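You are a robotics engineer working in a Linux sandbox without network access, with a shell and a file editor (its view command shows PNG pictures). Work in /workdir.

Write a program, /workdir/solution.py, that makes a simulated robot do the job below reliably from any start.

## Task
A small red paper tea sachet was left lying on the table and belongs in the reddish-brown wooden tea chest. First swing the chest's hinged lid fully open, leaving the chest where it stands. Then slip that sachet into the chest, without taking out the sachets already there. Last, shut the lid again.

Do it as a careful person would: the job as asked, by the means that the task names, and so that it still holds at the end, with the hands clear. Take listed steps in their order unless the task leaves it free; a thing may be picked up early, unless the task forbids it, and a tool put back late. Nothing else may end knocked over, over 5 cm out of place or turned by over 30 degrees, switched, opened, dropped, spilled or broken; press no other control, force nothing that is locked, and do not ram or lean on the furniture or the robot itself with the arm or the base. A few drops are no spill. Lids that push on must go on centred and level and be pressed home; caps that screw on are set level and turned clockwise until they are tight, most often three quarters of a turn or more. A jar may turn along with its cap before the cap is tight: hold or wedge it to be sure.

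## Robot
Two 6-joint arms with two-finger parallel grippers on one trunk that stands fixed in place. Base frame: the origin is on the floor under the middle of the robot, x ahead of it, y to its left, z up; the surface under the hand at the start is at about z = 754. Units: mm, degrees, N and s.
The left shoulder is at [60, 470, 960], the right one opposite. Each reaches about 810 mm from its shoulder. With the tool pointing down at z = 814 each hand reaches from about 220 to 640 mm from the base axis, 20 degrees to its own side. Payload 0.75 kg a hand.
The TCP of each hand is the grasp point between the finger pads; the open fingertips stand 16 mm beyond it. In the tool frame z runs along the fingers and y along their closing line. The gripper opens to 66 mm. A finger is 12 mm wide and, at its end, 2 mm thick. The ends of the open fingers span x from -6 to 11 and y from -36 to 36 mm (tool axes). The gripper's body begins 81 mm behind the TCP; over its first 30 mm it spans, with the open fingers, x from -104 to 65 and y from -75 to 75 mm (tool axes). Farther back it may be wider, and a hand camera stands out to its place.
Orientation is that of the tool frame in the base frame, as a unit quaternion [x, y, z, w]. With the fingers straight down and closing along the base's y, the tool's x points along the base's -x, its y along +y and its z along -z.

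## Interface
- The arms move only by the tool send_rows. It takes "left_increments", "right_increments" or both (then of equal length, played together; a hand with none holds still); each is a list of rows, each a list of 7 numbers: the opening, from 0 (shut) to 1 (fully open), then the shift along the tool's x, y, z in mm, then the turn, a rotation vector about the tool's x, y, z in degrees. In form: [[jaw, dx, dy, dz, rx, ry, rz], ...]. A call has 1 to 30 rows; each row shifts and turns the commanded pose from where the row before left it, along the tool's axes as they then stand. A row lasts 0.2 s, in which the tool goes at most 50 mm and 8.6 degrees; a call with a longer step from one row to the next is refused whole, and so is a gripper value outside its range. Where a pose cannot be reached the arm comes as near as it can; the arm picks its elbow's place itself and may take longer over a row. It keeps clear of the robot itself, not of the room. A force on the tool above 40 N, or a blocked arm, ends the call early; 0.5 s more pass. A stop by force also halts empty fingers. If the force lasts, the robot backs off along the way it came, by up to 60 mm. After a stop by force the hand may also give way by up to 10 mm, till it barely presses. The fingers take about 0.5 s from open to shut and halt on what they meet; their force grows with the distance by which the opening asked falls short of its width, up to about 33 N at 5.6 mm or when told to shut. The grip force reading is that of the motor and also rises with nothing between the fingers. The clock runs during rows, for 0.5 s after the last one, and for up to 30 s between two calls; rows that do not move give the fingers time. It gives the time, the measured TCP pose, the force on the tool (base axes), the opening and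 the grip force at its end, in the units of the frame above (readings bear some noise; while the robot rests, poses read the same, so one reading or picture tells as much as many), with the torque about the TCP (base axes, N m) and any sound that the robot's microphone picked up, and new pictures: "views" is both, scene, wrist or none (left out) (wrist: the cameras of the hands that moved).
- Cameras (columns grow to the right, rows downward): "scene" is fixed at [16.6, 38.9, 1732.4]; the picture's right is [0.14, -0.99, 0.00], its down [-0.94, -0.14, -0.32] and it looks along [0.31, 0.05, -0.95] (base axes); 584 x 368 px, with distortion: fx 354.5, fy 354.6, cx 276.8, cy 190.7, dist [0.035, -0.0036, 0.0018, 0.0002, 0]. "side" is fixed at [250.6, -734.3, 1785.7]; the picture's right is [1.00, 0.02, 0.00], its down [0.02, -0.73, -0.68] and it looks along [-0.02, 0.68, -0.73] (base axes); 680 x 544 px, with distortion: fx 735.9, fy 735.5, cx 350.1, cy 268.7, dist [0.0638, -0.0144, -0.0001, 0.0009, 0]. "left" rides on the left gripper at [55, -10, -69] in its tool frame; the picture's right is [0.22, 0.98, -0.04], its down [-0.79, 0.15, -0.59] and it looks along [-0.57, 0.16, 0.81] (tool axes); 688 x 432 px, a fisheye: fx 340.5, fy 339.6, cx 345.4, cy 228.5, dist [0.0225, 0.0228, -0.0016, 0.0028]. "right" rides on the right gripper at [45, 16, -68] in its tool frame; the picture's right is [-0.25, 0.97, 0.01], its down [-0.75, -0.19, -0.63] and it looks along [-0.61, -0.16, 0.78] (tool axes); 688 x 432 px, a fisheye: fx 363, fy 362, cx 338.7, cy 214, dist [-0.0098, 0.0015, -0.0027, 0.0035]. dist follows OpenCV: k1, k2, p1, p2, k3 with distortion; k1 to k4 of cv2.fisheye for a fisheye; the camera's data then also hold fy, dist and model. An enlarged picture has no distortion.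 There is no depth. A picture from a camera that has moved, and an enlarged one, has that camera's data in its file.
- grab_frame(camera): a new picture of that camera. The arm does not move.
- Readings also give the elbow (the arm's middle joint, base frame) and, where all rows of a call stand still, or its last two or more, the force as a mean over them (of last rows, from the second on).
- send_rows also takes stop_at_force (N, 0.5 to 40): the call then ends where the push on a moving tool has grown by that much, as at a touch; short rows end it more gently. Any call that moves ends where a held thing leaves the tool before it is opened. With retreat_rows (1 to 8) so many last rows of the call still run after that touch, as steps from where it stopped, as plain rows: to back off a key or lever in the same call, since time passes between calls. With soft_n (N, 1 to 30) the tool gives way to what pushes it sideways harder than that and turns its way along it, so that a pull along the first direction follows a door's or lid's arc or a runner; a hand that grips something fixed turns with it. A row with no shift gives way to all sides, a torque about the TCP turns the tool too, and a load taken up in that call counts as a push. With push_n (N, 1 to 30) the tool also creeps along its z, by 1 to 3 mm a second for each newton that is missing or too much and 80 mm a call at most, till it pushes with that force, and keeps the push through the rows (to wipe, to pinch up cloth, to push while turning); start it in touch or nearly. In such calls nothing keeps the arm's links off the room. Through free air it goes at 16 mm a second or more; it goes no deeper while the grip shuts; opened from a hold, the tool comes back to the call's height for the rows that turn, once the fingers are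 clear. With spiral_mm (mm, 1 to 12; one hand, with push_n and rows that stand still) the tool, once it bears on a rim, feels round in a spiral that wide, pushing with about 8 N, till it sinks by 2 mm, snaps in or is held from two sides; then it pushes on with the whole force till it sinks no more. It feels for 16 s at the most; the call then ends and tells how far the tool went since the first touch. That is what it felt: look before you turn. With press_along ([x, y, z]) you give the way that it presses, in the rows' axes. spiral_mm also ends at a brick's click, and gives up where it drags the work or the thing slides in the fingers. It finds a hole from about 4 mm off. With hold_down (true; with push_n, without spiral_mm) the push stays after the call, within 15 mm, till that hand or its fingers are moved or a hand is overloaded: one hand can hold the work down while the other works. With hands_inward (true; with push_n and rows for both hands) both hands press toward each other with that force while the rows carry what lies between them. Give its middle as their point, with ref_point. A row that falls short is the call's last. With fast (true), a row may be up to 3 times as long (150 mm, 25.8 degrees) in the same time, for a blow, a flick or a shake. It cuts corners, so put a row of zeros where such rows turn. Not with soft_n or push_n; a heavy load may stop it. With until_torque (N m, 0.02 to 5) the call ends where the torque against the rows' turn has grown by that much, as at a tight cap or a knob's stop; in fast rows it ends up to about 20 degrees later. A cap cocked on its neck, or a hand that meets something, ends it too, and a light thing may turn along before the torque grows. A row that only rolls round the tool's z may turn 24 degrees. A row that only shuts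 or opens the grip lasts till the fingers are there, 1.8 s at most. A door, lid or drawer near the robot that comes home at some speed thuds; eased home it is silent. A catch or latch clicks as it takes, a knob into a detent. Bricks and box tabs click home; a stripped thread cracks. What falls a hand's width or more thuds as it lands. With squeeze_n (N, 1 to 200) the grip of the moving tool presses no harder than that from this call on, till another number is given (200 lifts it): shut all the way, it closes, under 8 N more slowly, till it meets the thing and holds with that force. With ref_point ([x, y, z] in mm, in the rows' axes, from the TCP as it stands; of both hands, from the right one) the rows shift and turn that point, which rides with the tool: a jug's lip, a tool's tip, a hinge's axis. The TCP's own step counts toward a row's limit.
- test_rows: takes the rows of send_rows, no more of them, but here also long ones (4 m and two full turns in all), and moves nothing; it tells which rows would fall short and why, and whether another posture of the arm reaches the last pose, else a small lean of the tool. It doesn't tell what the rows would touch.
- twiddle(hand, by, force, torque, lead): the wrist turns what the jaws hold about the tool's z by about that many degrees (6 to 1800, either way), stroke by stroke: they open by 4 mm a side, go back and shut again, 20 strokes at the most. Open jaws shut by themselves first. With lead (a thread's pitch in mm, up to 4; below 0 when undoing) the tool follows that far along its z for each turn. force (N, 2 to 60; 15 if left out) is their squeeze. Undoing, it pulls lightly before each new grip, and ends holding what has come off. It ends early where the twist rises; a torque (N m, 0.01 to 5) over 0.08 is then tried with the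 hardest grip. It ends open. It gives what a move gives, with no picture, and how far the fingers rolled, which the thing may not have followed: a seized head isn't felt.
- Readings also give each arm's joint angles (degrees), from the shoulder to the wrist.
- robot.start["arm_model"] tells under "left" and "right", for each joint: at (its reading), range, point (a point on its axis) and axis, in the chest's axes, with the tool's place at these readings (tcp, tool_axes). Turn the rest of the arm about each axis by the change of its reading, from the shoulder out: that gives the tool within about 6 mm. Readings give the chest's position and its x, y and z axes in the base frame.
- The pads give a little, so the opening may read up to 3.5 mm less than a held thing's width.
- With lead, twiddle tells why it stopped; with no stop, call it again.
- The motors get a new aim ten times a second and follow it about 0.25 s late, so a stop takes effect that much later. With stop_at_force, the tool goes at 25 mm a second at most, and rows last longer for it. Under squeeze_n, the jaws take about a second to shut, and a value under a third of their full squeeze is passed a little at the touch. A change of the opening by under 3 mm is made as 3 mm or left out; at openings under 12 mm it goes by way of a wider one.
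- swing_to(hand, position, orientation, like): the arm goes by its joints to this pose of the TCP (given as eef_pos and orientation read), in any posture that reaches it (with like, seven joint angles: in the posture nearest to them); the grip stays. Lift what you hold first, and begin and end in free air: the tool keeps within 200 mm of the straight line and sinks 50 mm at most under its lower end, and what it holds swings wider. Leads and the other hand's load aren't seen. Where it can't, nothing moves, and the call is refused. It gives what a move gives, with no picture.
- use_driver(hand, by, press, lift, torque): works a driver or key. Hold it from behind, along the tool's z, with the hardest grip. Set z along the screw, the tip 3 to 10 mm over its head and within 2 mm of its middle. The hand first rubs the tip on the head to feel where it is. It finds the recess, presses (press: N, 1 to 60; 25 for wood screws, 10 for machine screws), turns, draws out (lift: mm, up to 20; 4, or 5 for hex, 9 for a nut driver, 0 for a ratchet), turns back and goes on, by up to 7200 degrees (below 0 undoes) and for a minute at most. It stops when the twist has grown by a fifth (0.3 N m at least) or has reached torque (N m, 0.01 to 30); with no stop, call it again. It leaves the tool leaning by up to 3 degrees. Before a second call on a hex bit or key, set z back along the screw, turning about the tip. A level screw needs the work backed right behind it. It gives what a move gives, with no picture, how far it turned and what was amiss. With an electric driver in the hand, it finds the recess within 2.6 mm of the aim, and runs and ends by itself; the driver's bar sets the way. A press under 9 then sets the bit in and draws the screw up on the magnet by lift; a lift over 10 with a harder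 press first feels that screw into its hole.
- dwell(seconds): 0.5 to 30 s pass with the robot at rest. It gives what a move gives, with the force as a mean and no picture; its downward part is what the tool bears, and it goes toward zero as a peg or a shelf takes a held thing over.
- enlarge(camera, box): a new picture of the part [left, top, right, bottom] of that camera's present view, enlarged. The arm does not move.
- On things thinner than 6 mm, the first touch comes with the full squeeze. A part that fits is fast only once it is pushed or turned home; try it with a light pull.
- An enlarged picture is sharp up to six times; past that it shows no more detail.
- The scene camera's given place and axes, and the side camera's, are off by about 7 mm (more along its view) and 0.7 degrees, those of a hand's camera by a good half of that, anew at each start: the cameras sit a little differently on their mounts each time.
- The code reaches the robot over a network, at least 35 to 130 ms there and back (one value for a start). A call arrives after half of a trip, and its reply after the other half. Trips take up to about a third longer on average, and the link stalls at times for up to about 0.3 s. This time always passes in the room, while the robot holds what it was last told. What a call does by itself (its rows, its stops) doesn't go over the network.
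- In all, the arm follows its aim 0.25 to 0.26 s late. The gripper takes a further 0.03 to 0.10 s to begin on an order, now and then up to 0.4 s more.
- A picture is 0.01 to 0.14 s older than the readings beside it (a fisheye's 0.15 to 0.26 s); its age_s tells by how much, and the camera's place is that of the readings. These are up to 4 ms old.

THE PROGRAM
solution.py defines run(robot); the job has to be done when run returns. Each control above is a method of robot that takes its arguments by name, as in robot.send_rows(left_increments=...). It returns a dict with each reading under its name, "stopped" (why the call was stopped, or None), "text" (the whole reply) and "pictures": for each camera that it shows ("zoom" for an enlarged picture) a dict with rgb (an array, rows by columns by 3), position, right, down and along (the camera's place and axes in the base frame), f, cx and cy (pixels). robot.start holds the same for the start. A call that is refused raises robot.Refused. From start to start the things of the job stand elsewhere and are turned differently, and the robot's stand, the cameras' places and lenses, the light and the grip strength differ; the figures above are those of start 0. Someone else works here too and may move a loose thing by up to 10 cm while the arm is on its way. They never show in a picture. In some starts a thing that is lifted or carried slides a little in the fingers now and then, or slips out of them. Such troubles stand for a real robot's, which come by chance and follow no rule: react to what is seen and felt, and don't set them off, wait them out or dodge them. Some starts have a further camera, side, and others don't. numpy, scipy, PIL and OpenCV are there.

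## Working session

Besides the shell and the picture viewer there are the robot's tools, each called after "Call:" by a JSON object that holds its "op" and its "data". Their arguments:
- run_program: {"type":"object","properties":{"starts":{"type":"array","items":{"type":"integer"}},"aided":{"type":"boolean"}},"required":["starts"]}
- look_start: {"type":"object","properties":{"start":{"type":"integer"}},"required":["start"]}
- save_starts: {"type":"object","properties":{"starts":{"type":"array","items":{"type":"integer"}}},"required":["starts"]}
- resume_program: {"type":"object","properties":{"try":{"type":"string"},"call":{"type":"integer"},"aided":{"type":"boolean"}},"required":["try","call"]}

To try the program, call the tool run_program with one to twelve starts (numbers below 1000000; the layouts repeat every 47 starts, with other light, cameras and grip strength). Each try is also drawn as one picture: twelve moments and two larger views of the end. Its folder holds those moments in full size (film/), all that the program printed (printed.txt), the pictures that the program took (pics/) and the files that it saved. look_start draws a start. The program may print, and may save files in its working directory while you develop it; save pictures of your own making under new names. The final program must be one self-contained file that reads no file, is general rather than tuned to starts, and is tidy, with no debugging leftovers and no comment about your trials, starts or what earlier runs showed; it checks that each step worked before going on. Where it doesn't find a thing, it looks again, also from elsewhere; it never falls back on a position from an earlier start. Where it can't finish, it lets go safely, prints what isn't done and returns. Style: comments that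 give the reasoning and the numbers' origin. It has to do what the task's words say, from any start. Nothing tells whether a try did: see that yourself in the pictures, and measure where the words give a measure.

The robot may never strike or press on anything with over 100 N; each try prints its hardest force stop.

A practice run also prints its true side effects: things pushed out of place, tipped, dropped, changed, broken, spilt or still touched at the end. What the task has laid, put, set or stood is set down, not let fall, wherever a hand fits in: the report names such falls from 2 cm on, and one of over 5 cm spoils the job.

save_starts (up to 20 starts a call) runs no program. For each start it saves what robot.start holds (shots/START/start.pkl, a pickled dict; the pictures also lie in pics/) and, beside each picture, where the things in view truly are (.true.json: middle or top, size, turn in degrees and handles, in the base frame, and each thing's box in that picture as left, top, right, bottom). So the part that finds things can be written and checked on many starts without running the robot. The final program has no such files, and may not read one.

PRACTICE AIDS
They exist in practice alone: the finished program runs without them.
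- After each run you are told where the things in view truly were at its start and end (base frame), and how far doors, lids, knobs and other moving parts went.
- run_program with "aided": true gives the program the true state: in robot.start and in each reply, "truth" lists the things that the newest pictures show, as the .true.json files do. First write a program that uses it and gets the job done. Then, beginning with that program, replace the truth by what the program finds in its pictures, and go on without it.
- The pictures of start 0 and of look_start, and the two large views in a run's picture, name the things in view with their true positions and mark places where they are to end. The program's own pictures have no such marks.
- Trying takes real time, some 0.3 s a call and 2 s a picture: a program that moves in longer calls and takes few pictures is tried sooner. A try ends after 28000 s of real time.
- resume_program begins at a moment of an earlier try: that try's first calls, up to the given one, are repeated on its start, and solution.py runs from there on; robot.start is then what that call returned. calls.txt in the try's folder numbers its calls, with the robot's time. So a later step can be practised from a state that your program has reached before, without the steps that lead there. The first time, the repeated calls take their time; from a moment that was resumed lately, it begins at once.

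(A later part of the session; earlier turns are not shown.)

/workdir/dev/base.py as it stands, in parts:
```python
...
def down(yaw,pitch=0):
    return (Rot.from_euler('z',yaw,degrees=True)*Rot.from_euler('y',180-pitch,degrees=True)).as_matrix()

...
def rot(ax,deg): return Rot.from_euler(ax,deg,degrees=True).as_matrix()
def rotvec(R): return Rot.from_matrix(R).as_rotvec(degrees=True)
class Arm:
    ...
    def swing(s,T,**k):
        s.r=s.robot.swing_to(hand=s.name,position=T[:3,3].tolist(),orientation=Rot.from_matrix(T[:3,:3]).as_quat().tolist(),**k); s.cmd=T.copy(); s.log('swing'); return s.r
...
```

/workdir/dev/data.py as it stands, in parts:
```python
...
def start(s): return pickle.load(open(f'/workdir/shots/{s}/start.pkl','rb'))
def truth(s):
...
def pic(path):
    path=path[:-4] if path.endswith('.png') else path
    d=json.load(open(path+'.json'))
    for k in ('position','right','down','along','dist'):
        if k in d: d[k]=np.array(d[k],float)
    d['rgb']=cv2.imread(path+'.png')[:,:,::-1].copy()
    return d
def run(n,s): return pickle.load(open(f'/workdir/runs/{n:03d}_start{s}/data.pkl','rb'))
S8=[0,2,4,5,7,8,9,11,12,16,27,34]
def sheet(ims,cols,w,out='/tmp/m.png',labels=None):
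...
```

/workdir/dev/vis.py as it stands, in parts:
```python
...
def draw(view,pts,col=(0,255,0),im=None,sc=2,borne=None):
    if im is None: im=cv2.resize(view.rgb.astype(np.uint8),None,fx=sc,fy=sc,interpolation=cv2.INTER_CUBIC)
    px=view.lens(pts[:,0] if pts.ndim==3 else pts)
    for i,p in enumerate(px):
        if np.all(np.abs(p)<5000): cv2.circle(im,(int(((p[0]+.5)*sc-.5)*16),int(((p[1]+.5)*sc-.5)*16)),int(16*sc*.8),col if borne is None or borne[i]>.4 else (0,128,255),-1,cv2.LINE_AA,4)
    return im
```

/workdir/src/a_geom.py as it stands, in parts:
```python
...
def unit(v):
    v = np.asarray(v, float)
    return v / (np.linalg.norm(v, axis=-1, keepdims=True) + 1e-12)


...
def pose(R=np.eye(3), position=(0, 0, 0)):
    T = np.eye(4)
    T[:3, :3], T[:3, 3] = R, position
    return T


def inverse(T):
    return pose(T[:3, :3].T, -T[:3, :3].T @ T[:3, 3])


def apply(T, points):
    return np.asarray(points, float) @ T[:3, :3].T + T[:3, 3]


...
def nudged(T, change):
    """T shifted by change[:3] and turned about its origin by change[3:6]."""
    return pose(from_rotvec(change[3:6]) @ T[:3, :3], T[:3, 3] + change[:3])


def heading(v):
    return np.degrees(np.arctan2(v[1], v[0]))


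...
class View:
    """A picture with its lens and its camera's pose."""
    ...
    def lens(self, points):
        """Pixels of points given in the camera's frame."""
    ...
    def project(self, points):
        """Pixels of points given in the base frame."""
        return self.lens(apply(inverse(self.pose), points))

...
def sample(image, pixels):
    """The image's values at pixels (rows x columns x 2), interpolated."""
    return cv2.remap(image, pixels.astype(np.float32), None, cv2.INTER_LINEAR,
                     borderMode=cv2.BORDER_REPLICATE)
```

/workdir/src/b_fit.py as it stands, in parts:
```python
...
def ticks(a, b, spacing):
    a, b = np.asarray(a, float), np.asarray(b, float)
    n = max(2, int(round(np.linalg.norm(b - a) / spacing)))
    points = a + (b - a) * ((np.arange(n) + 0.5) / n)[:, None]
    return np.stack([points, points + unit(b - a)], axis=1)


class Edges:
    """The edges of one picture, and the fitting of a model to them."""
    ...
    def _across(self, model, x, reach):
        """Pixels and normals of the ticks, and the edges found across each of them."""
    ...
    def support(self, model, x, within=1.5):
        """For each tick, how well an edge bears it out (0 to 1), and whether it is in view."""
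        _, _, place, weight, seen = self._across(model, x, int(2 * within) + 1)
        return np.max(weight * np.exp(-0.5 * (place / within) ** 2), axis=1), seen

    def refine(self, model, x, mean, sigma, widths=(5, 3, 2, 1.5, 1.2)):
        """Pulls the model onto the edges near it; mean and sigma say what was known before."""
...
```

View /tmp/m.png

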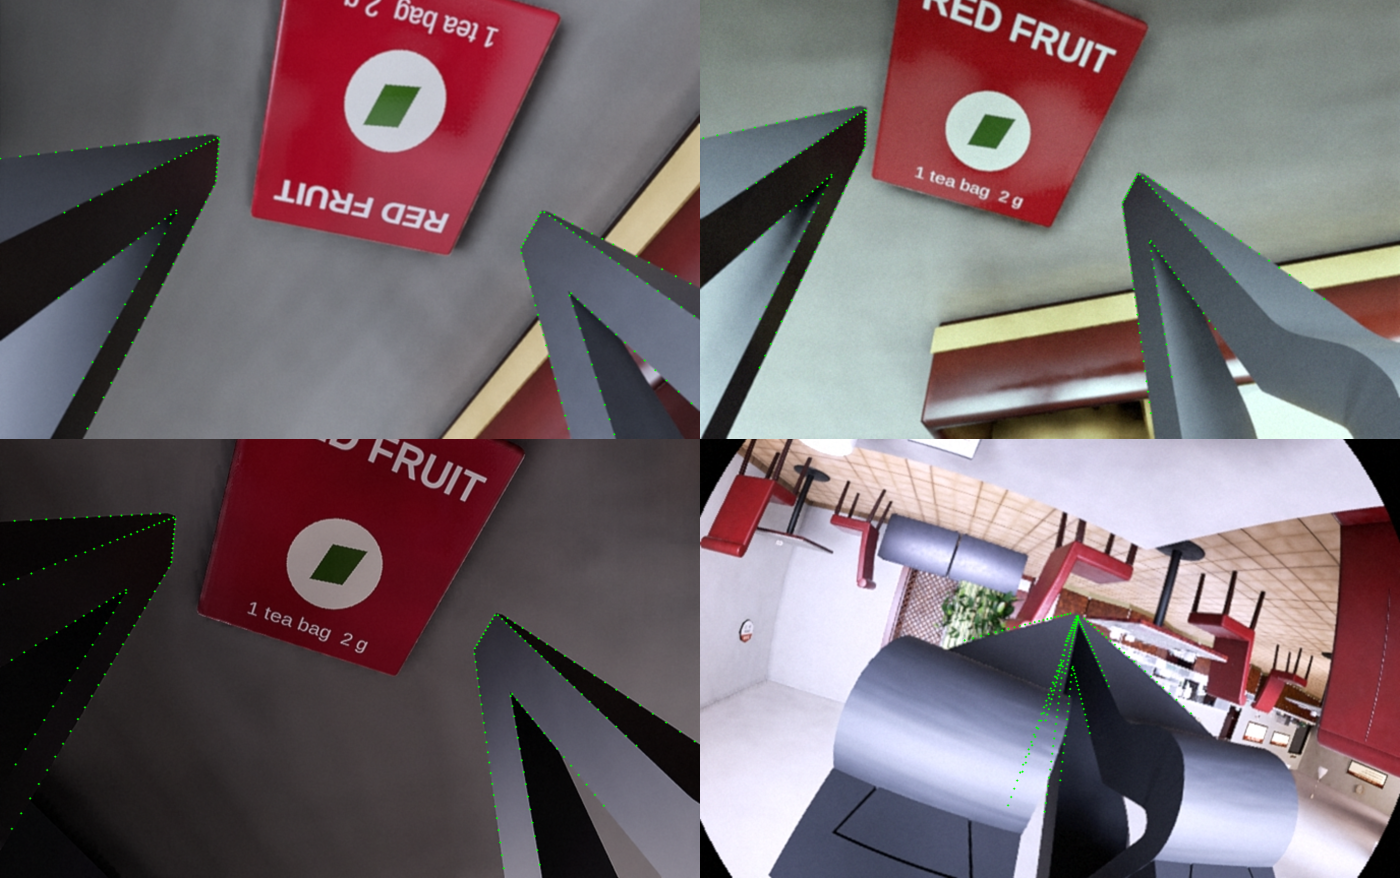

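```bash
cd /workdir; cat > /tmp/chest.py <<'E'
import sys; sys.path.insert(0,'/workdir/dev'); sys.path.insert(0,'/workdir/src')
from data import *; from b_fit import *; from vis import *
np.set_printoptions(precision=1,suppress=True,linewidth=200)
def ring(pts,sp): return np.concatenate([ticks(pts[i-1],pts[i],sp) for i in range(len(pts))])
def rect(x0,x1,y,z,sp=6): return ring([(x0,-y,z),(x1,-y,z),(x1,y,z),(x0,y,z)],sp)
def box(x0,x1,y,z0,z1): return np.concatenate([rect(x0,x1,y,z0),rect(x0,x1,y,z1)]+[ticks((x,s*y,z0),(x,s*y,z1),4) for x in (x0,x1) for s in (1,-1)])
BASE=box(-77.5,77.5,150,0,45); LID=box(-155,0,150,0,30)
def blocked(P,eye,lo,hi):
    d=eye-P; t0=(np.array(lo)+.5-P)/d; t1=(np.array(hi)-.5-P)/d
    return np.maximum(np.minimum(t0,t1).max(1),0)<np.maximum(t0,t1).min(1)
def model(a,eye):
    H=pose(rot('y',a),(77.5,0,45)); P=np.concatenate([BASE,apply(H,LID)])
    b=blocked(P[:,0],eye,(-77.5,-150,0),(77.5,150,45))|blocked(apply(inverse(H),P[:,0]),apply(inverse(H),eye),(-155,-150,0),(0,150,30))
    return P[~b]
def ortho(v,C,T,s,o,ex,ey,w,h,k=4):
    g=np.stack(np.meshgrid(np.arange(w*k)/k,np.arange(h*k)/k),-1); P=np.array(o)+g[...,:1]*np.array(ex)+g[...,1:]*np.array(ey)
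    im=sample(v.rgb,v.lens(apply(inverse(C)@T,P*s))).astype(np.uint8)
    for i in range(0,w,10): cv2.line(im,(i*k,0),(i*k,12 if i%50 else 25),(0,255,0),1)
    for i in range(0,h,10): cv2.line(im,(0,i*k),(12 if i%50 else 25,i*k),(0,255,0),1); im[i*k,::8]=(0,255,0)
    return im
ims=[]
for f,o,a in (('020_zoom',(459,235,745),88.9),('021_zoom',(459,235,745),88.9),('006_left',(446,225,745),0),('015_left',(459,235,745),88.9)):
    v=View(pic('/workdir/runs/007_start1/pics/'+f)); T=pose(rot('z',6.5),o); s=.97
    P=apply(T,model(a,apply(inverse(T),v.pose[:3,3])/s)*s)
    e=Edges(v); d,q=e.fit(lambda d:apply(inverse(nudged(v.pose,d)),P),np.zeros(6),[8,8,8]+[3 if v.fisheye else .7]*3); print(f,d,q); C=nudged(v.pose,d)
    if f=='020_zoom': ims.append(ortho(v,C,T,s,(90,160,45),(0,-1,0),(-1,0,0),320,180))
    if f=='021_zoom': ims.append(np.hstack([ortho(v,C,T,s,(1.5,0,60),(0,-1,0),(0,0,-1),160,70),ortho(v,C,T,s,(-80,-73,60),(1,0,0),(0,0,-1),160,70)]))
    if f=='006_left': ims.append(ortho(v,C,T,s,(-77.5,160,80),(0,-1,0),(0,0,-1),320,90))
sheet(ims,1,1280)
E
rm /tmp/m.png; python3 /tmp/chest.py
```

```text
020_zoom [-5.5 -6.8 -6.6  0.5 -1.1  0. ] 0.8721011194633969
021_zoom [10.9 10.4 -7.6 -0.8  0.8  1.2] 0.7072858984266711
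006_left [11.4 -0.2 17.4  1.2  2.4  3.2] 0.6447024578186186
015_left [ 2.8  4.7  0.7  0.7 -2.8  3.4] 0.8023685366136213
```

View /tmp/m.png

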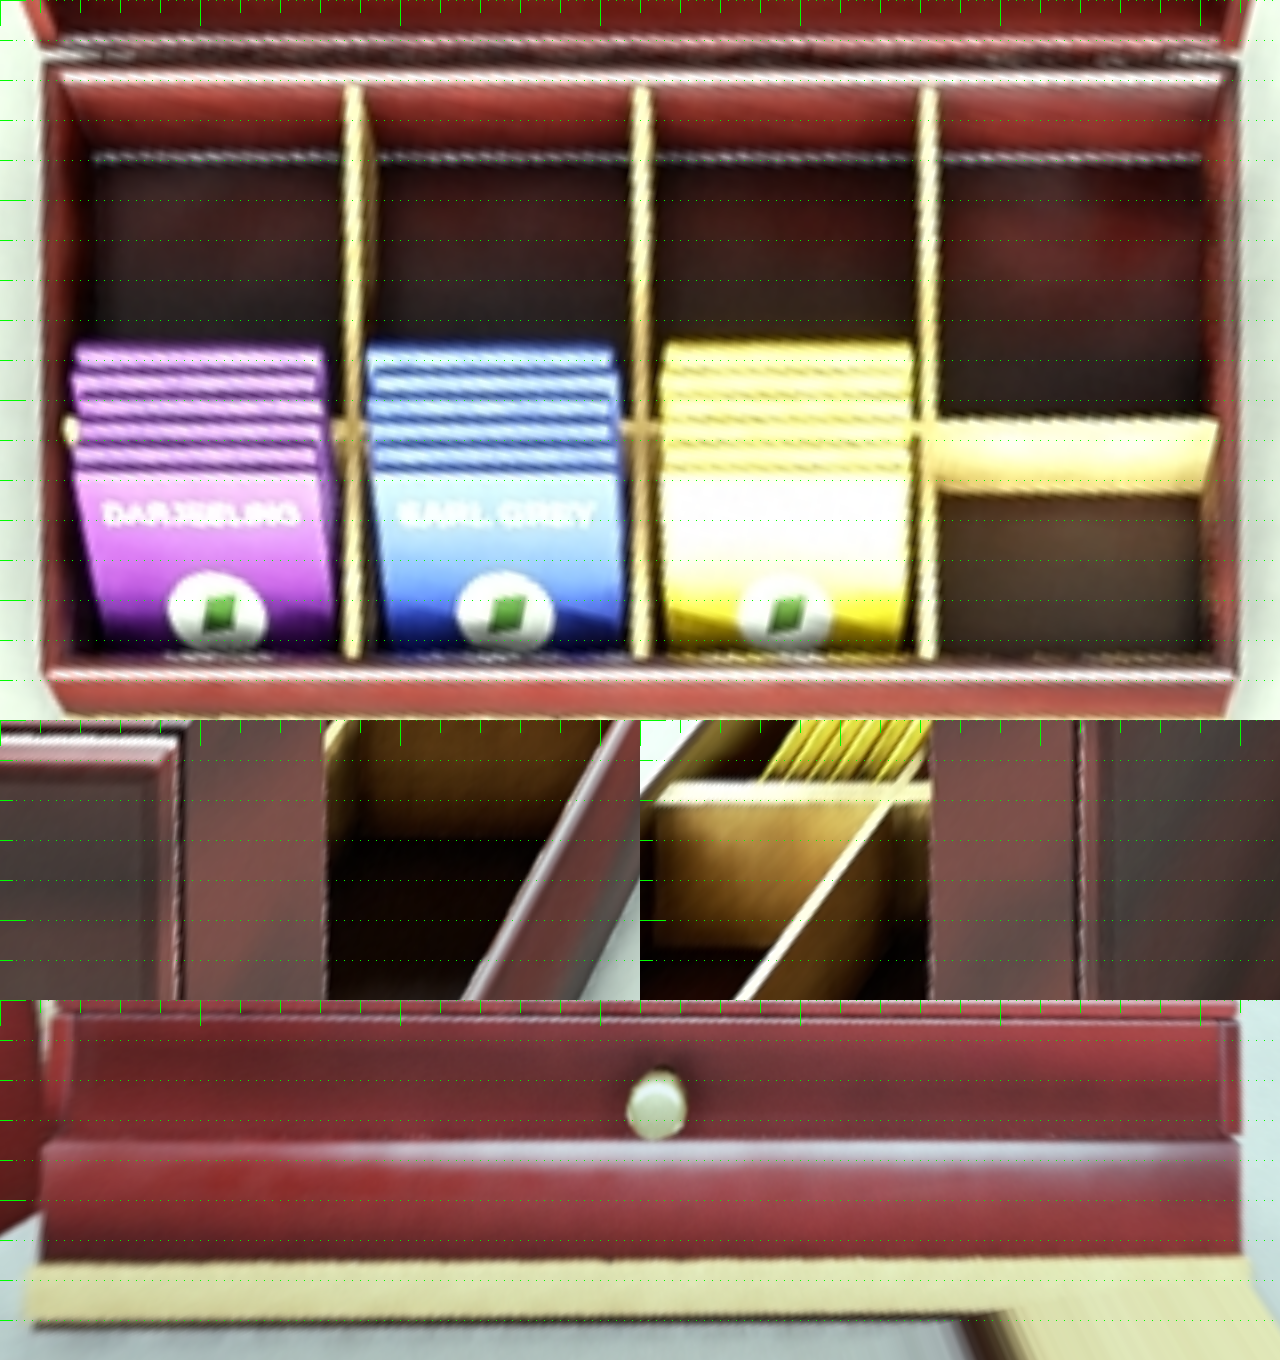

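```bash
cd /workdir; cat > /tmp/chest2.py <<'E'
import sys; sys.path.insert(0,'/workdir/dev'); sys.path.insert(0,'/workdir/src')
from data import *; from b_fit import *; from vis import *
from scipy.optimize import least_squares
np.set_printoptions(precision=1,suppress=True,linewidth=200)
def tool(r,h): return pose(Rotation.from_quat(r[h+'_orientation']).as_matrix(),r[h+'_eef_pos'])
def T(a,b,n):
    a,b=np.array(a,float),np.array(b,float); p=a+(b-a)*((np.arange(n)+.5)/n)[:,None]; return np.stack([p,p+unit(b-a)],1)
def fpt(op,s,x,back,out=0): return (x,s*(op/2+.093*back+out),16.4-back)
def finger(op):
    o=[]
    for s in (-1,1):
        for a,b in (((8.4,0),(-1.5,0)),((8.4,0),(17.4,45)),((-1.5,0),(-18.5,50)),((2.5,17.6),(8.5,47.6)),((2.5,17.6),(-7.9,47.6)),((8.4,0,2),(17.4,45,17.5))):
            o.append(ticks(fpt(op,s,*a),fpt(op,s,*b),1 if a[1]==b[1] else 2))
    return np.concatenate(o)
def hide(e,C,op):
    for s in (-1,1):
        for part in (((9,-2,-1,3),(18,-17,45,18)),((24,-17,45,19),(32,-28,80,34))):
            P=np.array([fpt(op,s,x,b,o) for x0,x1,b,w in part for x in (x0,x1) for o in (-1,w)])
            P=(P[:,None,None]+(P[None,:,None]-P[:,None,None])*np.linspace(0,1,5)[:,None]).reshape(-1,3)
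            cv2.fillConvexPoly(e.hidden,cv2.convexHull(np.clip(e.view.lens(apply(inverse(C),P)),-3e3,3e3).astype(np.int32)),1)
names='hl t0 t1 tp ty kx kz kr ka dx dz dw wall bev ceil'.split()
def rect(x0,x1,y,z): return [T((x0,-y,z),(x0,y,z),40),T((x1,-y,z),(x1,y,z),40),T((x0,-y,z),(x1,-y,z),24),T((x0,y,z),(x1,y,z),24)]
def box(x0,x1,y,z0,z1): return rect(x0,x1,y,z0)+rect(x0,x1,y,z1)+[T((x,s*y,z0),(x,s*y,z1),12) for x in (x0,x1) for s in (1,-1)]
def blocked(P,eye,lo,hi):
    d=eye-P; t0=(np.array(lo)+1.5-P)/d; t1=(np.array(hi)-1.5-P)/d
    return np.maximum(np.minimum(t0,t1).max(1),0)<np.maximum(t0,t1).min(1)
def parts(g):
    hl,t0,t1,tp,ty,kx,kz,kr,ka,dx,dz,dw,wall,b,ceil=g
    base=box(-77.5+b,77.5-b,150-b,b,45-b)+rect(-77.5+wall,77.5-wall,150-wall,45)+[T((-77.5-tp,-ty,z),(-77.5-tp,ty,z),40) for z in (t0,t1)]+[T((-77.5-tp,y,t0),(-77.5-tp,y,t1),5) for y in (-ty,ty)]
    base+=[T((-71,y+s*dw,dz),(71,y+s*dw,dz),16) for y in (-72,0,72) for s in (-1,1)]+[T((dx+s*dw,-144,z),(dx+s*dw,144,z),40) for s,z in ((1,dz),(-1,7))]
    lid=box(-155+b,-b,150-b,b,hl-b)+rect(-155+wall,-wall,150-wall,0)+rect(-155+wall,-wall,150-wall,ceil)
    return np.concatenate(base),np.concatenate(lid)
def model(g,a,eye,pp=None):
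    base,lid=pp or parts(g); kx,kz,kr,ka=g[5:9]; H=pose(rot('y',a),(77.5,0,45)); r=np.array([ka,kr,kr]); c=np.array([kx,0,kz])
    n=unit((apply(inverse(H),eye)-c)/r); e1=unit(np.cross(n,[0,1,0])); e2=np.cross(n,e1); t=(np.arange(40)*np.pi/20)[:,None,None]+np.array([0,.1])[:,None]
    return np.concatenate([base,apply(H,np.concatenate([lid,c+r*(np.cos(t)*e1+np.sin(t)*e2)]))])
def visible(P,a,eye):
    H=inverse(pose(rot('y',a),(77.5,0,45))); P=P[:,0]; b=np.zeros(len(P),bool)
    tray=lambda x0,x1,z0,z1,f0,f1:[((x0,-150,z0),(x0+6,150,z1)),((x1-6,-150,z0),(x1,150,z1)),((x0,-150,z0),(x1,-144,z1)),((x0,144,z0),(x1,150,z1)),((x0,-150,f0),(x1,150,f1))]
    for lo,hi in tray(-77.5,77.5,0,45,0,6)+[((-55,-68,6),(-5,142,64))]: b|=blocked(P,eye,lo,hi)
    for lo,hi in tray(-155,0,0,36,30,36): b|=blocked(apply(H,P),apply(H,eye),lo,hi)
    if a<3: b|=blocked(P,eye,(-77.5,-150,0),(77.5,150,80))
    return ~b
g=np.array([36,2,15,1,149,-166,15,7,4,-16,44,1.7,6,.5,30.])
items=[]
def addw(name,r,p,Tc,s,a,op,r0):
    v0=View(r0['pictures']['left']); C=inverse(tool(r0,'left'))@v0.pose; F=finger(66)
    d,q=Edges(v0).fit(lambda d:apply(inverse(nudged(C,d)),F),np.zeros(6),[4,4,4,.4,.4,.4]); C2=nudged(C,d)
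    v=View(p); e=Edges(v); hide(e,C2,op); items.append((name,e,v.pose@inverse(C),C2,Tc,s,a,[10,10,10,3,3,3]))
for st in S8:
    r=run(8,st); t=truth(st); l=t['lid']; ax=unit(l['axis']); Rz=rot('z',heading(ax)-90); z=t['sachet']['foot_top_z'][0]
    s=t['chest']['size'][0]/300 if t['chest'] else t['sachet']['size'][1]/68
    Tc=pose(Rz,np.array(l['pivot'])-Rz@[77.5*s,0,45*s])
    for k in ('k90','k40'): addw((st,k),r[k],r[k]['pictures']['left'],Tc,s,l['now'],66,r['park'])
    v=View(r['zchest']['pictures']['zoom']); items.append(((st,'z'),Edges(v),pose(np.eye(3),Tc[:3,3]),inverse(pose(np.eye(3),Tc[:3,3]))@v.pose,Tc,s,l['now'],[15,15,12,.7,.7,.7]))
for f,o,a in (('020_zoom',(459,235,745),88.9),('021_zoom',(459,235,745),88.9),('006_left',(446,225,745),0),('015_left',(459,235,745),88.9)):
    p=pic('/workdir/runs/007_start1/pics/'+f); Tc=pose(rot('z',6.5),o)
    if 'left' in f: addw((1,f),None,p,Tc,.97,a,40,start(1))
    else: v=View(p); items.append(((1,f),Edges(v),pose(np.eye(3),o),inverse(pose(np.eye(3),o))@v.pose,Tc,.97,a,[15,15,12,.7,.7,.7]))
for it in range(3):
    obs=[];D=[];ims=[]
    for name,e,W,C,Tc,s,a,sig in items:
        d=np.zeros(6)
        for k in range(2):
            eye=apply(inverse(Tc),(nudged(W,d)@C)[:3,3])/s; P=model(g,a,eye); vis=visible(P,a,eye); P=P[vis]*s
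            m=lambda d:apply(inverse(nudged(W,d)@C)@Tc,P)
            if k==0: d,q=e.fit(m,d,sig)
            else: d=e.refine(m,d,np.zeros(6),np.array(sig))
        D.append(d)
        if it==2: print(name,d,round(q,2)); ims.append(draw(e.view,m(d),borne=e.support(m,d)[0])); ims[-1][cv2.resize(cv2.Canny((e.hidden*255).astype(np.uint8),50,100),None,fx=2,fy=2)>0]=255,0,255
        at,n,pl,w,seen=e._across(m,d,6); sc_=w*np.exp(-.5*(pl/(3 if it<2 else 2))**2); j=sc_.argmax(1); ok=sc_.max(1)>.35
        obs.append((e.view,W,C,Tc,s,a,eye,np.flatnonzero(vis)[ok],(at+n*pl[np.arange(len(j)),j][:,None])[ok],n[ok]))
    ng=len(g); SG=np.array([i[-1] for i in items])
    def res(x):
        gg=x[:ng]; pp=parts(gg); d=x[ng:].reshape(-1,6)
        return np.concatenate([((v.lens(apply(inverse(nudged(W,d[i])@C)@Tc,model(gg,a,eye,pp)[ok,0]*s))-p)*n).sum(1) for i,(v,W,C,Tc,s,a,eye,ok,p,n) in enumerate(obs)]+[(d/SG).ravel(),gg-g])
    from scipy.sparse import lil_matrix
    x0=np.r_[g,np.ravel(D)]; Sp=lil_matrix((len(res(x0)),len(x0))); Sp[:,:ng]=1; r0=0
    for i,o in enumerate(obs): Sp[r0:r0+len(o[-1]),ng+6*i:ng+6*i+6]=1; r0+=len(o[-1])
    for i in range(6*len(obs)): Sp[r0+i,ng+i]=1
    x=least_squares(res,x0,loss='soft_l1',f_scale=.7,max_nfev=15,x_scale='jac',jac_sparsity=Sp); g=x.x[:ng]; print(dict(zip(names,g.round(1).tolist())),np.median(np.abs(x.fun)))
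sheet([ims[i] for i in (0,4,9,12,21,24,-4,-3,-1)],3,620)
E
rm /tmp/m.png; time python3 /tmp/chest2.py
```

```text
{'hl': 35.8, 't0': 2.0, 't1': 16.2, 'tp': 0.5, 'ty': 150.7, 'kx': -166.7, 'kz': 15.3, 'kr': 6.8, 'ka': 3.6, 'dx': -15.2, 'dz': 43.5, 'dw': 2.0, 'wall': 4.8, 'bev': 0.4, 'ceil': 30.0} 0.5756707986975313
{'hl': 35.6, 't0': 1.5, 't1': 16.4, 'tp': 0.2, 'ty': 150.9, 'kx': -167.0, 'kz': 15.5, 'kr': 6.7, 'ka': 3.4, 'dx': -14.3, 'dz': 42.9, 'dw': 2.0, 'wall': 3.9, 'bev': 0.4, 'ceil': 30.4} 0.546155610472993
(0, 'k90') [ -4.5 -12.3  10.5   1.1  -3.   -3.9] 0.75
(0, 'k40') [-12.3 -14.3   7.4   1.2  -3.5  -4.1] 0.78
(0, 'z') [ 6.6 -5.3  7.4 -0.1 -0.7  0.3] 0.84
(2, 'k90') [ -6.8 -10.6  10.2  -2.   -0.9  -0.7] 0.8
(2, 'k40') [-11.3 -10.9   5.7  -2.2  -0.1  -1.2] 0.8
(2, 'z') [11.9 18.6 11.5  1.1  0.1  0.9] 0.78
(4, 'k90') [ 1.7 11.6  1.1 -1.7  1.7  4.2] 0.75
(4, 'k40') [-5.8  8.4  2.4 -1.3 -0.7  4.4] 0.74
(4, 'z') [-2.6 16.4  6.   0.  -0.2 -0.7] 0.83
(5, 'k90') [-3.3 -7.   9.6  0.5 -0.2 -3.3] 0.75
(5, 'k40') [-10.9 -10.9   7.4   0.4  -0.9  -3.8] 0.77
(5, 'z') [ 0.6  7.3  5.1  0.  -0.2  0.2] 0.8
(7, 'k90') [-2.2 -4.9 16.2  0.2 -0.9 -1.7] 0.75
(7, 'k40') [-8.8 -4.7  8.9  0.1 -0.9 -2.2] 0.77
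(7, 'z') [-9.7 -2.8  5.5  0.1  3.6  0.1] 0.67
(8, 'k90') [ 0.9  2.   7.  -0.7  0.4  2.2] 0.78
(8, 'k40') [-4.   2.4  7.1 -0.9  0.3  2. ] 0.75
(8, 'z') [-6.9  8.6  0.3 -0.7 -0.1  0.6] 0.74
(9, 'k90') [ 2.9  7.7  1.5  2.7  2.6 -1.5] 0.76
(9, 'k40') [-1.7  5.9  3.   2.4  1.2 -1.8] 0.75
(9, 'z') [  5.9 -16.6  -5.6  -0.3  -0.5   0. ] 0.7
(11, 'k90') [-4.  14.3  1.3 -3.2  3.9  7.5] 0.83
(11, 'k40') [-6.2 16.8  2.6 -3.7  3.2  7.8] 0.84
(11, 'z') [ 10.3 -14.8  21.3  -0.1   0.6   0.2] 0.81
(12, 'k90') [-0.8 -0.7  2.1  0.1  0.2 -0.6] 0.72
(12, 'k40') [-11.    1.    7.4  -0.5  -1.4  -1.2] 0.76
(12, 'z') [16.8  7.6 -9.9  0.5  0.7  0.2] 0.78
(16, 'k90') [-0.1  5.7  5.   1.9  2.  -0.8] 0.8
(16, 'k40') [-3.9  1.   4.5  1.6  1.9 -1. ] 0.76
(16, 'z') [-1.5 18.8  8.2  0.2 -1.1 -0.1] 0.8
(27, 'k90') [-11.1  -6.3   5.2  -0.9   2.9  -3.5] 0.78
(27, 'k40') [-16.1  -9.6   3.1  -1.3   2.8  -3.7] 0.8
(27, 'z') [-5.2 -5.6  4.8 -1.   0.8  0.7] 0.62
(34, 'k90') [ 1.8 -7.   7.7 -2.9 -1.   2.5] 0.81
(34, 'k40') [-3.4 -9.8  8.1 -3.1 -0.2  2.2] 0.8
(34, 'z') [ 7.8 -3.7  0.2 -1.4 -1.1 -0.2] 0.78
(1, '020_zoom') [15.3  1.2  1.4  0.5 -0.5  0.2] 0.77
(1, '021_zoom') [ 2.6 -9.8  1.2 -0.4  0.6  0.8] 0.7
(1, '006_left') [ 4.4  8.8 11.5  0.6  0.3  1.5] 0.8
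(1, '015_left') [11.2 12.2  0.3  0.1  3.1  2.2] 0.69
{'hl': 35.5, 't0': 0.6, 't1': 16.3, 'tp': 0.2, 'ty': 151.0, 'kx': -167.3, 'kz': 15.7, 'kr': 6.6, 'ka': 3.4, 'dx': -14.3, 'dz': 42.6, 'dw': 2.0, 'wall': 3.2, 'bev': 0.3, 'ceil': 30.4} 0.5105396809666303
real	0m29.620s
user	0m49.444s
sys	0m1.323s
```

View /tmp/m.png

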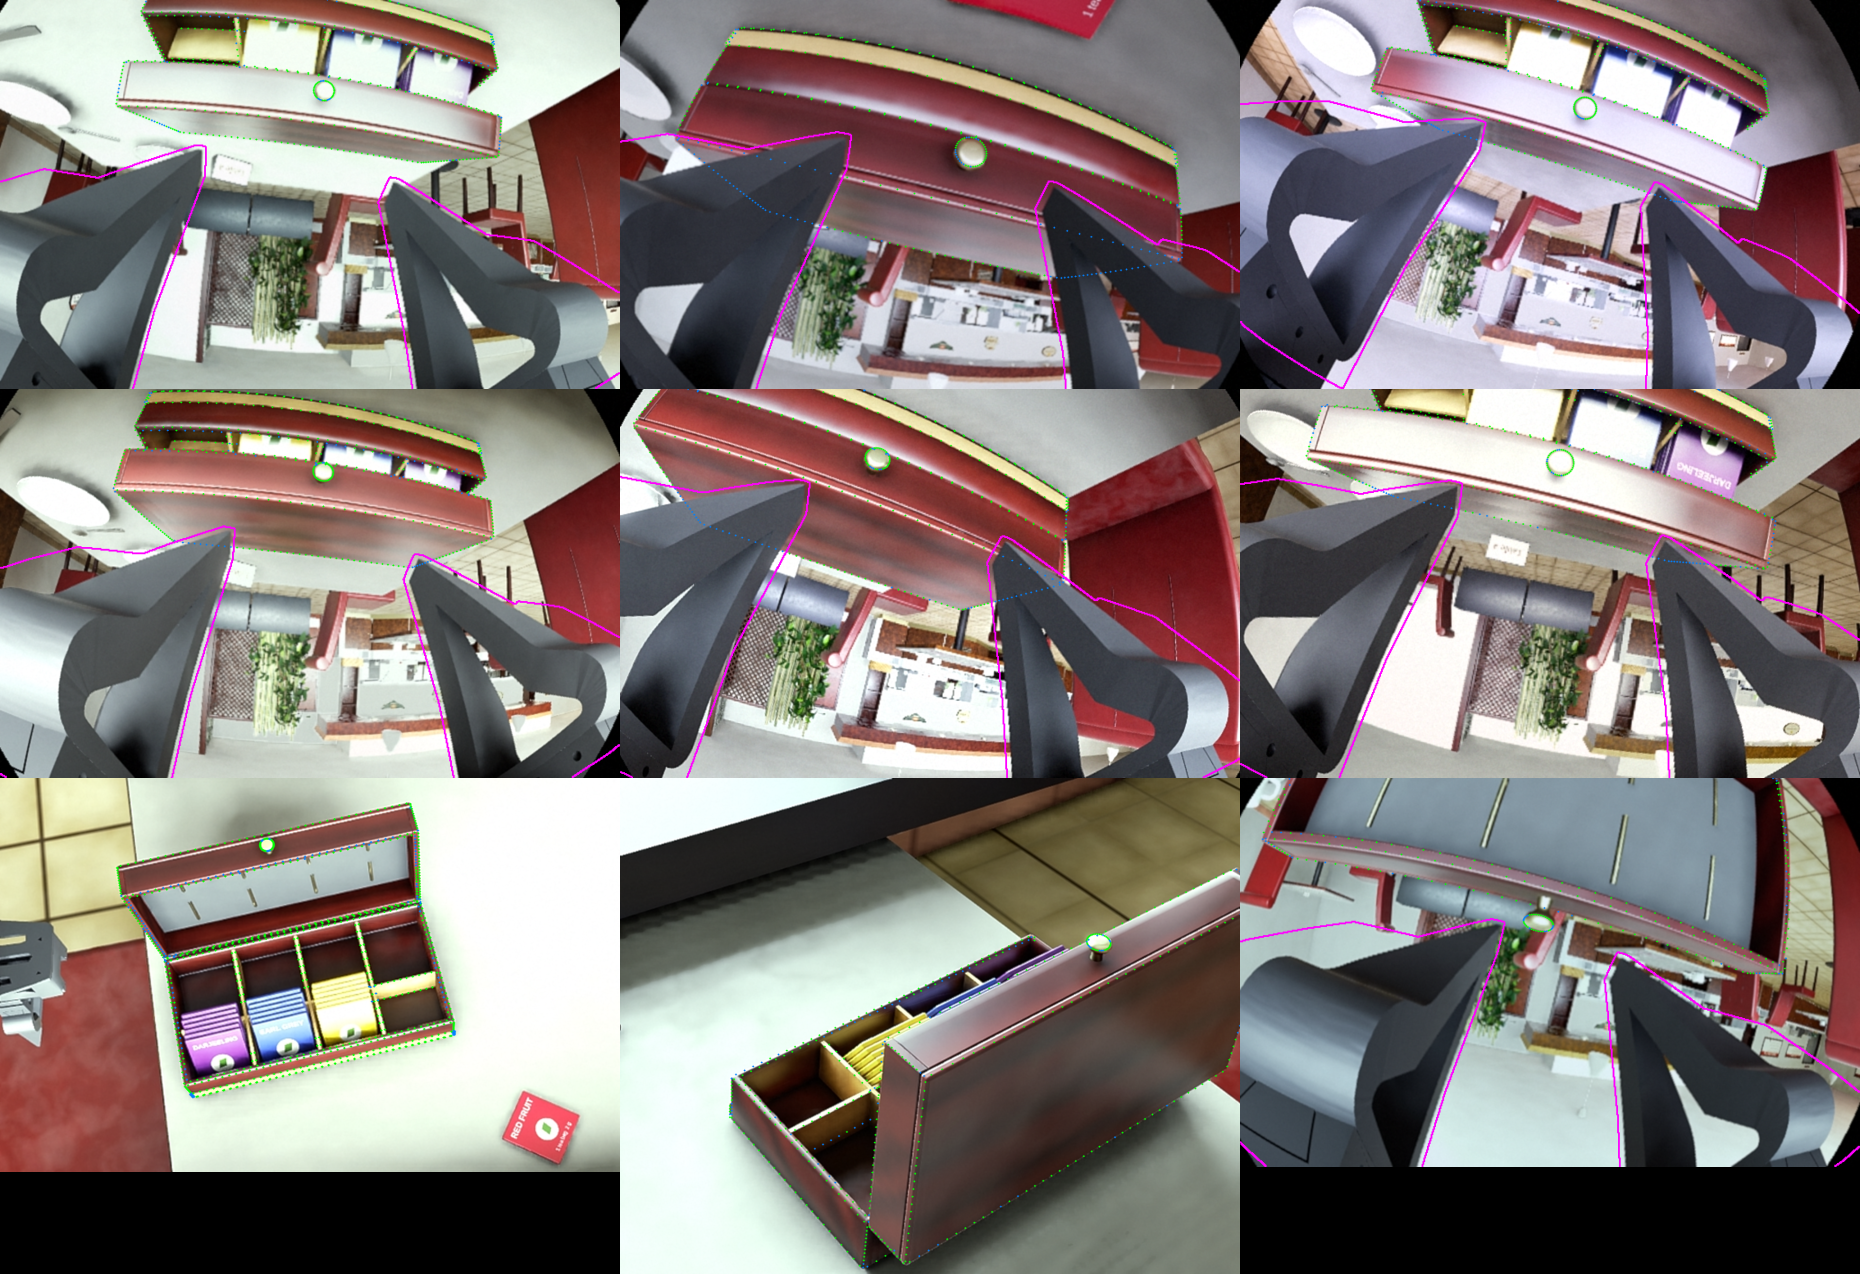

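```bash
cd /workdir; cat > /tmp/a.py <<'E'
import sys; sys.path.insert(0,'/workdir/dev'); sys.path.insert(0,'/workdir/src')
from data import *; from b_fit import *
from scipy.optimize import least_squares
def sd(s,pts):
    v=View(start(s)['pictures']['side']); return [(v,((np.array(p)-[s%3*578,s//3*462])/.85)) for p in pts]
def sc(s,pts):
    v=View(start(s)['pictures']['scene']); return [(v,(np.array(p)-[s%3*584,s//3*368])) for p in pts]
top=sd(1,[(580,270),(1050,148)])+sd(2,[(1229,175),(1733,248)])+sd(3,[(0,577),(577,660)])+sd(5,[(1157,818),(1674,558)])+sd(6,[(0,1188),(420,1068)])+sc(0,[(70,216),(440,262)])+sc(1,[(655,335),(1167,259)])+sc(4,[(600,620),(1000,705)])+sc(7,[(843,737),(985,1103)])+sc(8,[(1320,835),(1512,1103)])+sc(10,[(830,1104),(1000,1471)])[:0]
bot=sd(1,[(580,303),(1047,172)])+sd(2,[(1233,195),(1733,275)])+sd(3,[(0,603),(577,688)])
for o in (top,bot):
    ys=np.arange(-900,900.)
    def res(x): return [np.linalg.norm(v.project(np.c_[ys*0+x[0],ys,ys*0+x[1]])-p,axis=1).min() for v,p in o]
    r=least_squares(res,[170,830]); print(r.x,r.fun.round())
E
python3 /tmp/a.py; grep -h move runs/008_start7/log.txt runs/008_start11/log.txt | cut -c1-150
```

```text
[177.68532117 866.95143029] [11. 13. 14.  0. 14.  6. 57. 77. 28. 44.  6.  1. 13.  7. 11.  0.  1. 20.
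 10. 11.]
[228.53689568 832.22548998] [2. 3. 8. 4. 6. 7.]
move l 7.3 [225.3   1.5 836.4] err [ 1.   0.5 -1.6] [0.4 0.1 0. ] F [2.6, -5.7, 5.3] open 66.0 0.1  
move l 8.0 [224.9   1.4 824.7] err [ 0.6  0.4 36.7] [0.4 0.1 0. ] F [3.3, -5.4, 5.4] open 66.0 0.1  ["left hand out of reach, approached as far as the
move l 9.7 [225.   -1.2 946.8] err [ 0.7 -2.2 38.8] [0.2 0.2 0.1] F [-1.5, 3.6, -9.8] open 66.0 0.1  
move l 12.6 [238.2  35.9 895.2] err [-0.4 -0.3 -0.7] [0.2 0.1 0.1] F [0.5, -4.4, 5.6] open 66.0 0.0  
move l 13.8 [274.4  32.  852.1] err [ 0.7 -0.7 -1.7] [ 0.2 -0.1 -0.2] F [-3.9, 14.1, 3.2] open 66.0 0.1  
move l 6.6 [224.3  54.8 849.2] err [-0.6  0.8 -0.8] [0.5 0.1 0. ] F [1.9, -2.2, 5.5] open 66.0 0.0  
move l 7.6 [224.4  55.1 824.5] err [-0.5  1.1 24.5] [0.5 0.1 0. ] F [1.4, -2.4, 6.2] open 66.0 0.0  ["left hand out of reach, approached as far as the
move l 9.3 [224.2  50.6 947.6] err [-0.7 -3.4 27.6] [ 0.2 -0.   0. ] F [0.2, -0.6, -8.5] open 66.0 0.0  
move l 12.7 [304.3 259.7 895.3] err [-0.2 -0.3  1.4] [-0.  -0.   0.2] F [1.9, -1.6, 6.7] open 66.0 0.0  
move l 14.0 [339.6 260.4 853.7] err [-0.1 -2.4  1.9] [-0.4 -0.  -0.1] F [-7.3, 7.1, 4.1] open 66.0 0.1  
```

```bash
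cd /workdir; grep -h "out of reach" runs/008_start7/log.txt | cut -c100-; cat dev/base.py > solution.py; cat >> solution.py <<'E'

def run(robot):
    import re
    L=Arm(robot,'left'); R=Arm(robot,'right'); Arm.log=lambda *a:0
    R.swing(pose(down(0),[240,-420,1080])); L.swing(pose(down(0),[330,60,1000]))
    def test(Ts):
        C=L.cmd; rows=[]
        for T in Ts: rows.append([1,*(C[:3,:3].T@(T[:3,3]-C[:3,3])).tolist(),*rotvec(C[:3,:3].T@T[:3,:3]).tolist()]); C=T
        return robot.test_rows(left_increments=rows)['text']
    def lim(Rt,z):
        t=test([at(Rt,[360,50,z],(3.5,0,16.4)),at(Rt,[100,50,z],(3.5,0,16.4))]); lim.t=t
        m=re.search(r'row 2: .*?short by ([\d.]+) mm',t); return ('%d'%(100+float(m.group(1))) if m else '-')+('*' if 'row 1' in t else '')
    for lean in (0,10,20):
        print('lean',lean,[(y,lim(rot('y',lean)@down(y),745)) for y in (-180,-150,-120,-90,-60,-30,0,30,60,90)])
    print(lim.t)
    print([(z,lim(down(0),z)) for z in (700,720,760,780,790,800,810,820)])
    for p in (20,30,45,60): print('pitch',p,[(z,lim(down(0,p),z)) for z in (745,790,810,830,860)])
    print(test([L.cmd]))
E
```

```text
 ["left hand out of reach, approached as far as the arm can: row 1 (row 1: the arm would meet the robot's body; short by 15.0 mm and 0.0 degrees)"]
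```

Call:
{"op": "run_program", "data": {"starts": [11], "aided": true}}

```text
start 11: the program ran to its end; ended at 9 s after 61 calls; force stops 0; side effects: none; picture: runs/009_start11/film.png
truly, at the start (base frame, mm): tea chest lid middle [461.0, 272.0, 828.0], turned to -0.0 degrees (shut 0.0, open 92.0); tea sachet middle [225.0, 56.0, 754.0], turned 177.0 degrees; tea chest middle [462.0, 272.0, 776.0], turned -85.0 degrees; fork middle [390.0, -271.0, 758.0], turned -121.0 degrees
truly, at the end (base frame, mm): tea chest lid middle [461.0, 272.0, 828.0], turned to -0.0 degrees (shut 0.0, open 92.0); tea sachet middle [225.0, 56.0, 754.0], turned 177.0 degrees; tea chest middle [462.0, 272.0, 776.0], turned -85.0 degrees; napkin middle [271.0, -264.0, 753.0], its own corners [[315.0, -167.0, 752.0], [315.0, -168.0, 754.0], [316.0, -357.0, 753.0], [318.0, -357.0, 752.0]], 52% lying open; fork middle [390.0, -271.0, 758.0], turned -121.0 degrees; bread plate middle [547.0, -202.0, 762.0], turned 89.0 degrees
truly, parts that move: tea chest lid turns from 0 (shut) to 92 (open) degrees: -0 at the start, -0 to -0 on the way, -0 at the end
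lean 0 [(-180, '209'), (-150, '236'), (-120, '249'), (-90, '254'), (-60, '249'), (-30, '231'), (0, '233'), (30, '228'), (60, '249'), (90, '254')]
lean 10 [(-180, '196'), (-150, '223'), (-120, '231'), (-90, '226'), (-60, '230'), (-30, '216'), (0, '191'), (30, '216'), (60, '230'), (90, '226')]
lean 20 [(-180, '185'), (-150, '208'), (-120, '218'), (-90, '214'), (-60, '216'), (-30, '204'), (0, '180'), (30, '204'), (60, '216'), (90, '214')]
left hand would fall short: row 2 (row 2: the arm would meet the robot's body; short by 114.0 mm and 0.0 degrees; no clear posture reaches the last pose from here)
[(700, '239'), (720, '239'), (760, '203'), (780, '196'), (790, '192'), (800, '191'), (810, '188'), (820, '187')]
pitch 20 [(745, '270'), (790, '216'), (810, '199'), (830, '187'), (860, '-')]
pitch 30 [(745, '281'), (790, '233'), (810, '207'), (830, '191'), (860, '-')]
pitch 45 [(745, '321'), (790, '293'), (810, '290'), (830, '196'), (860, '-')]
pitch 60 [(745, '-*'), (790, '333'), (810, '298'), (830, '296'), (860, '-')]
every row is in reach
```

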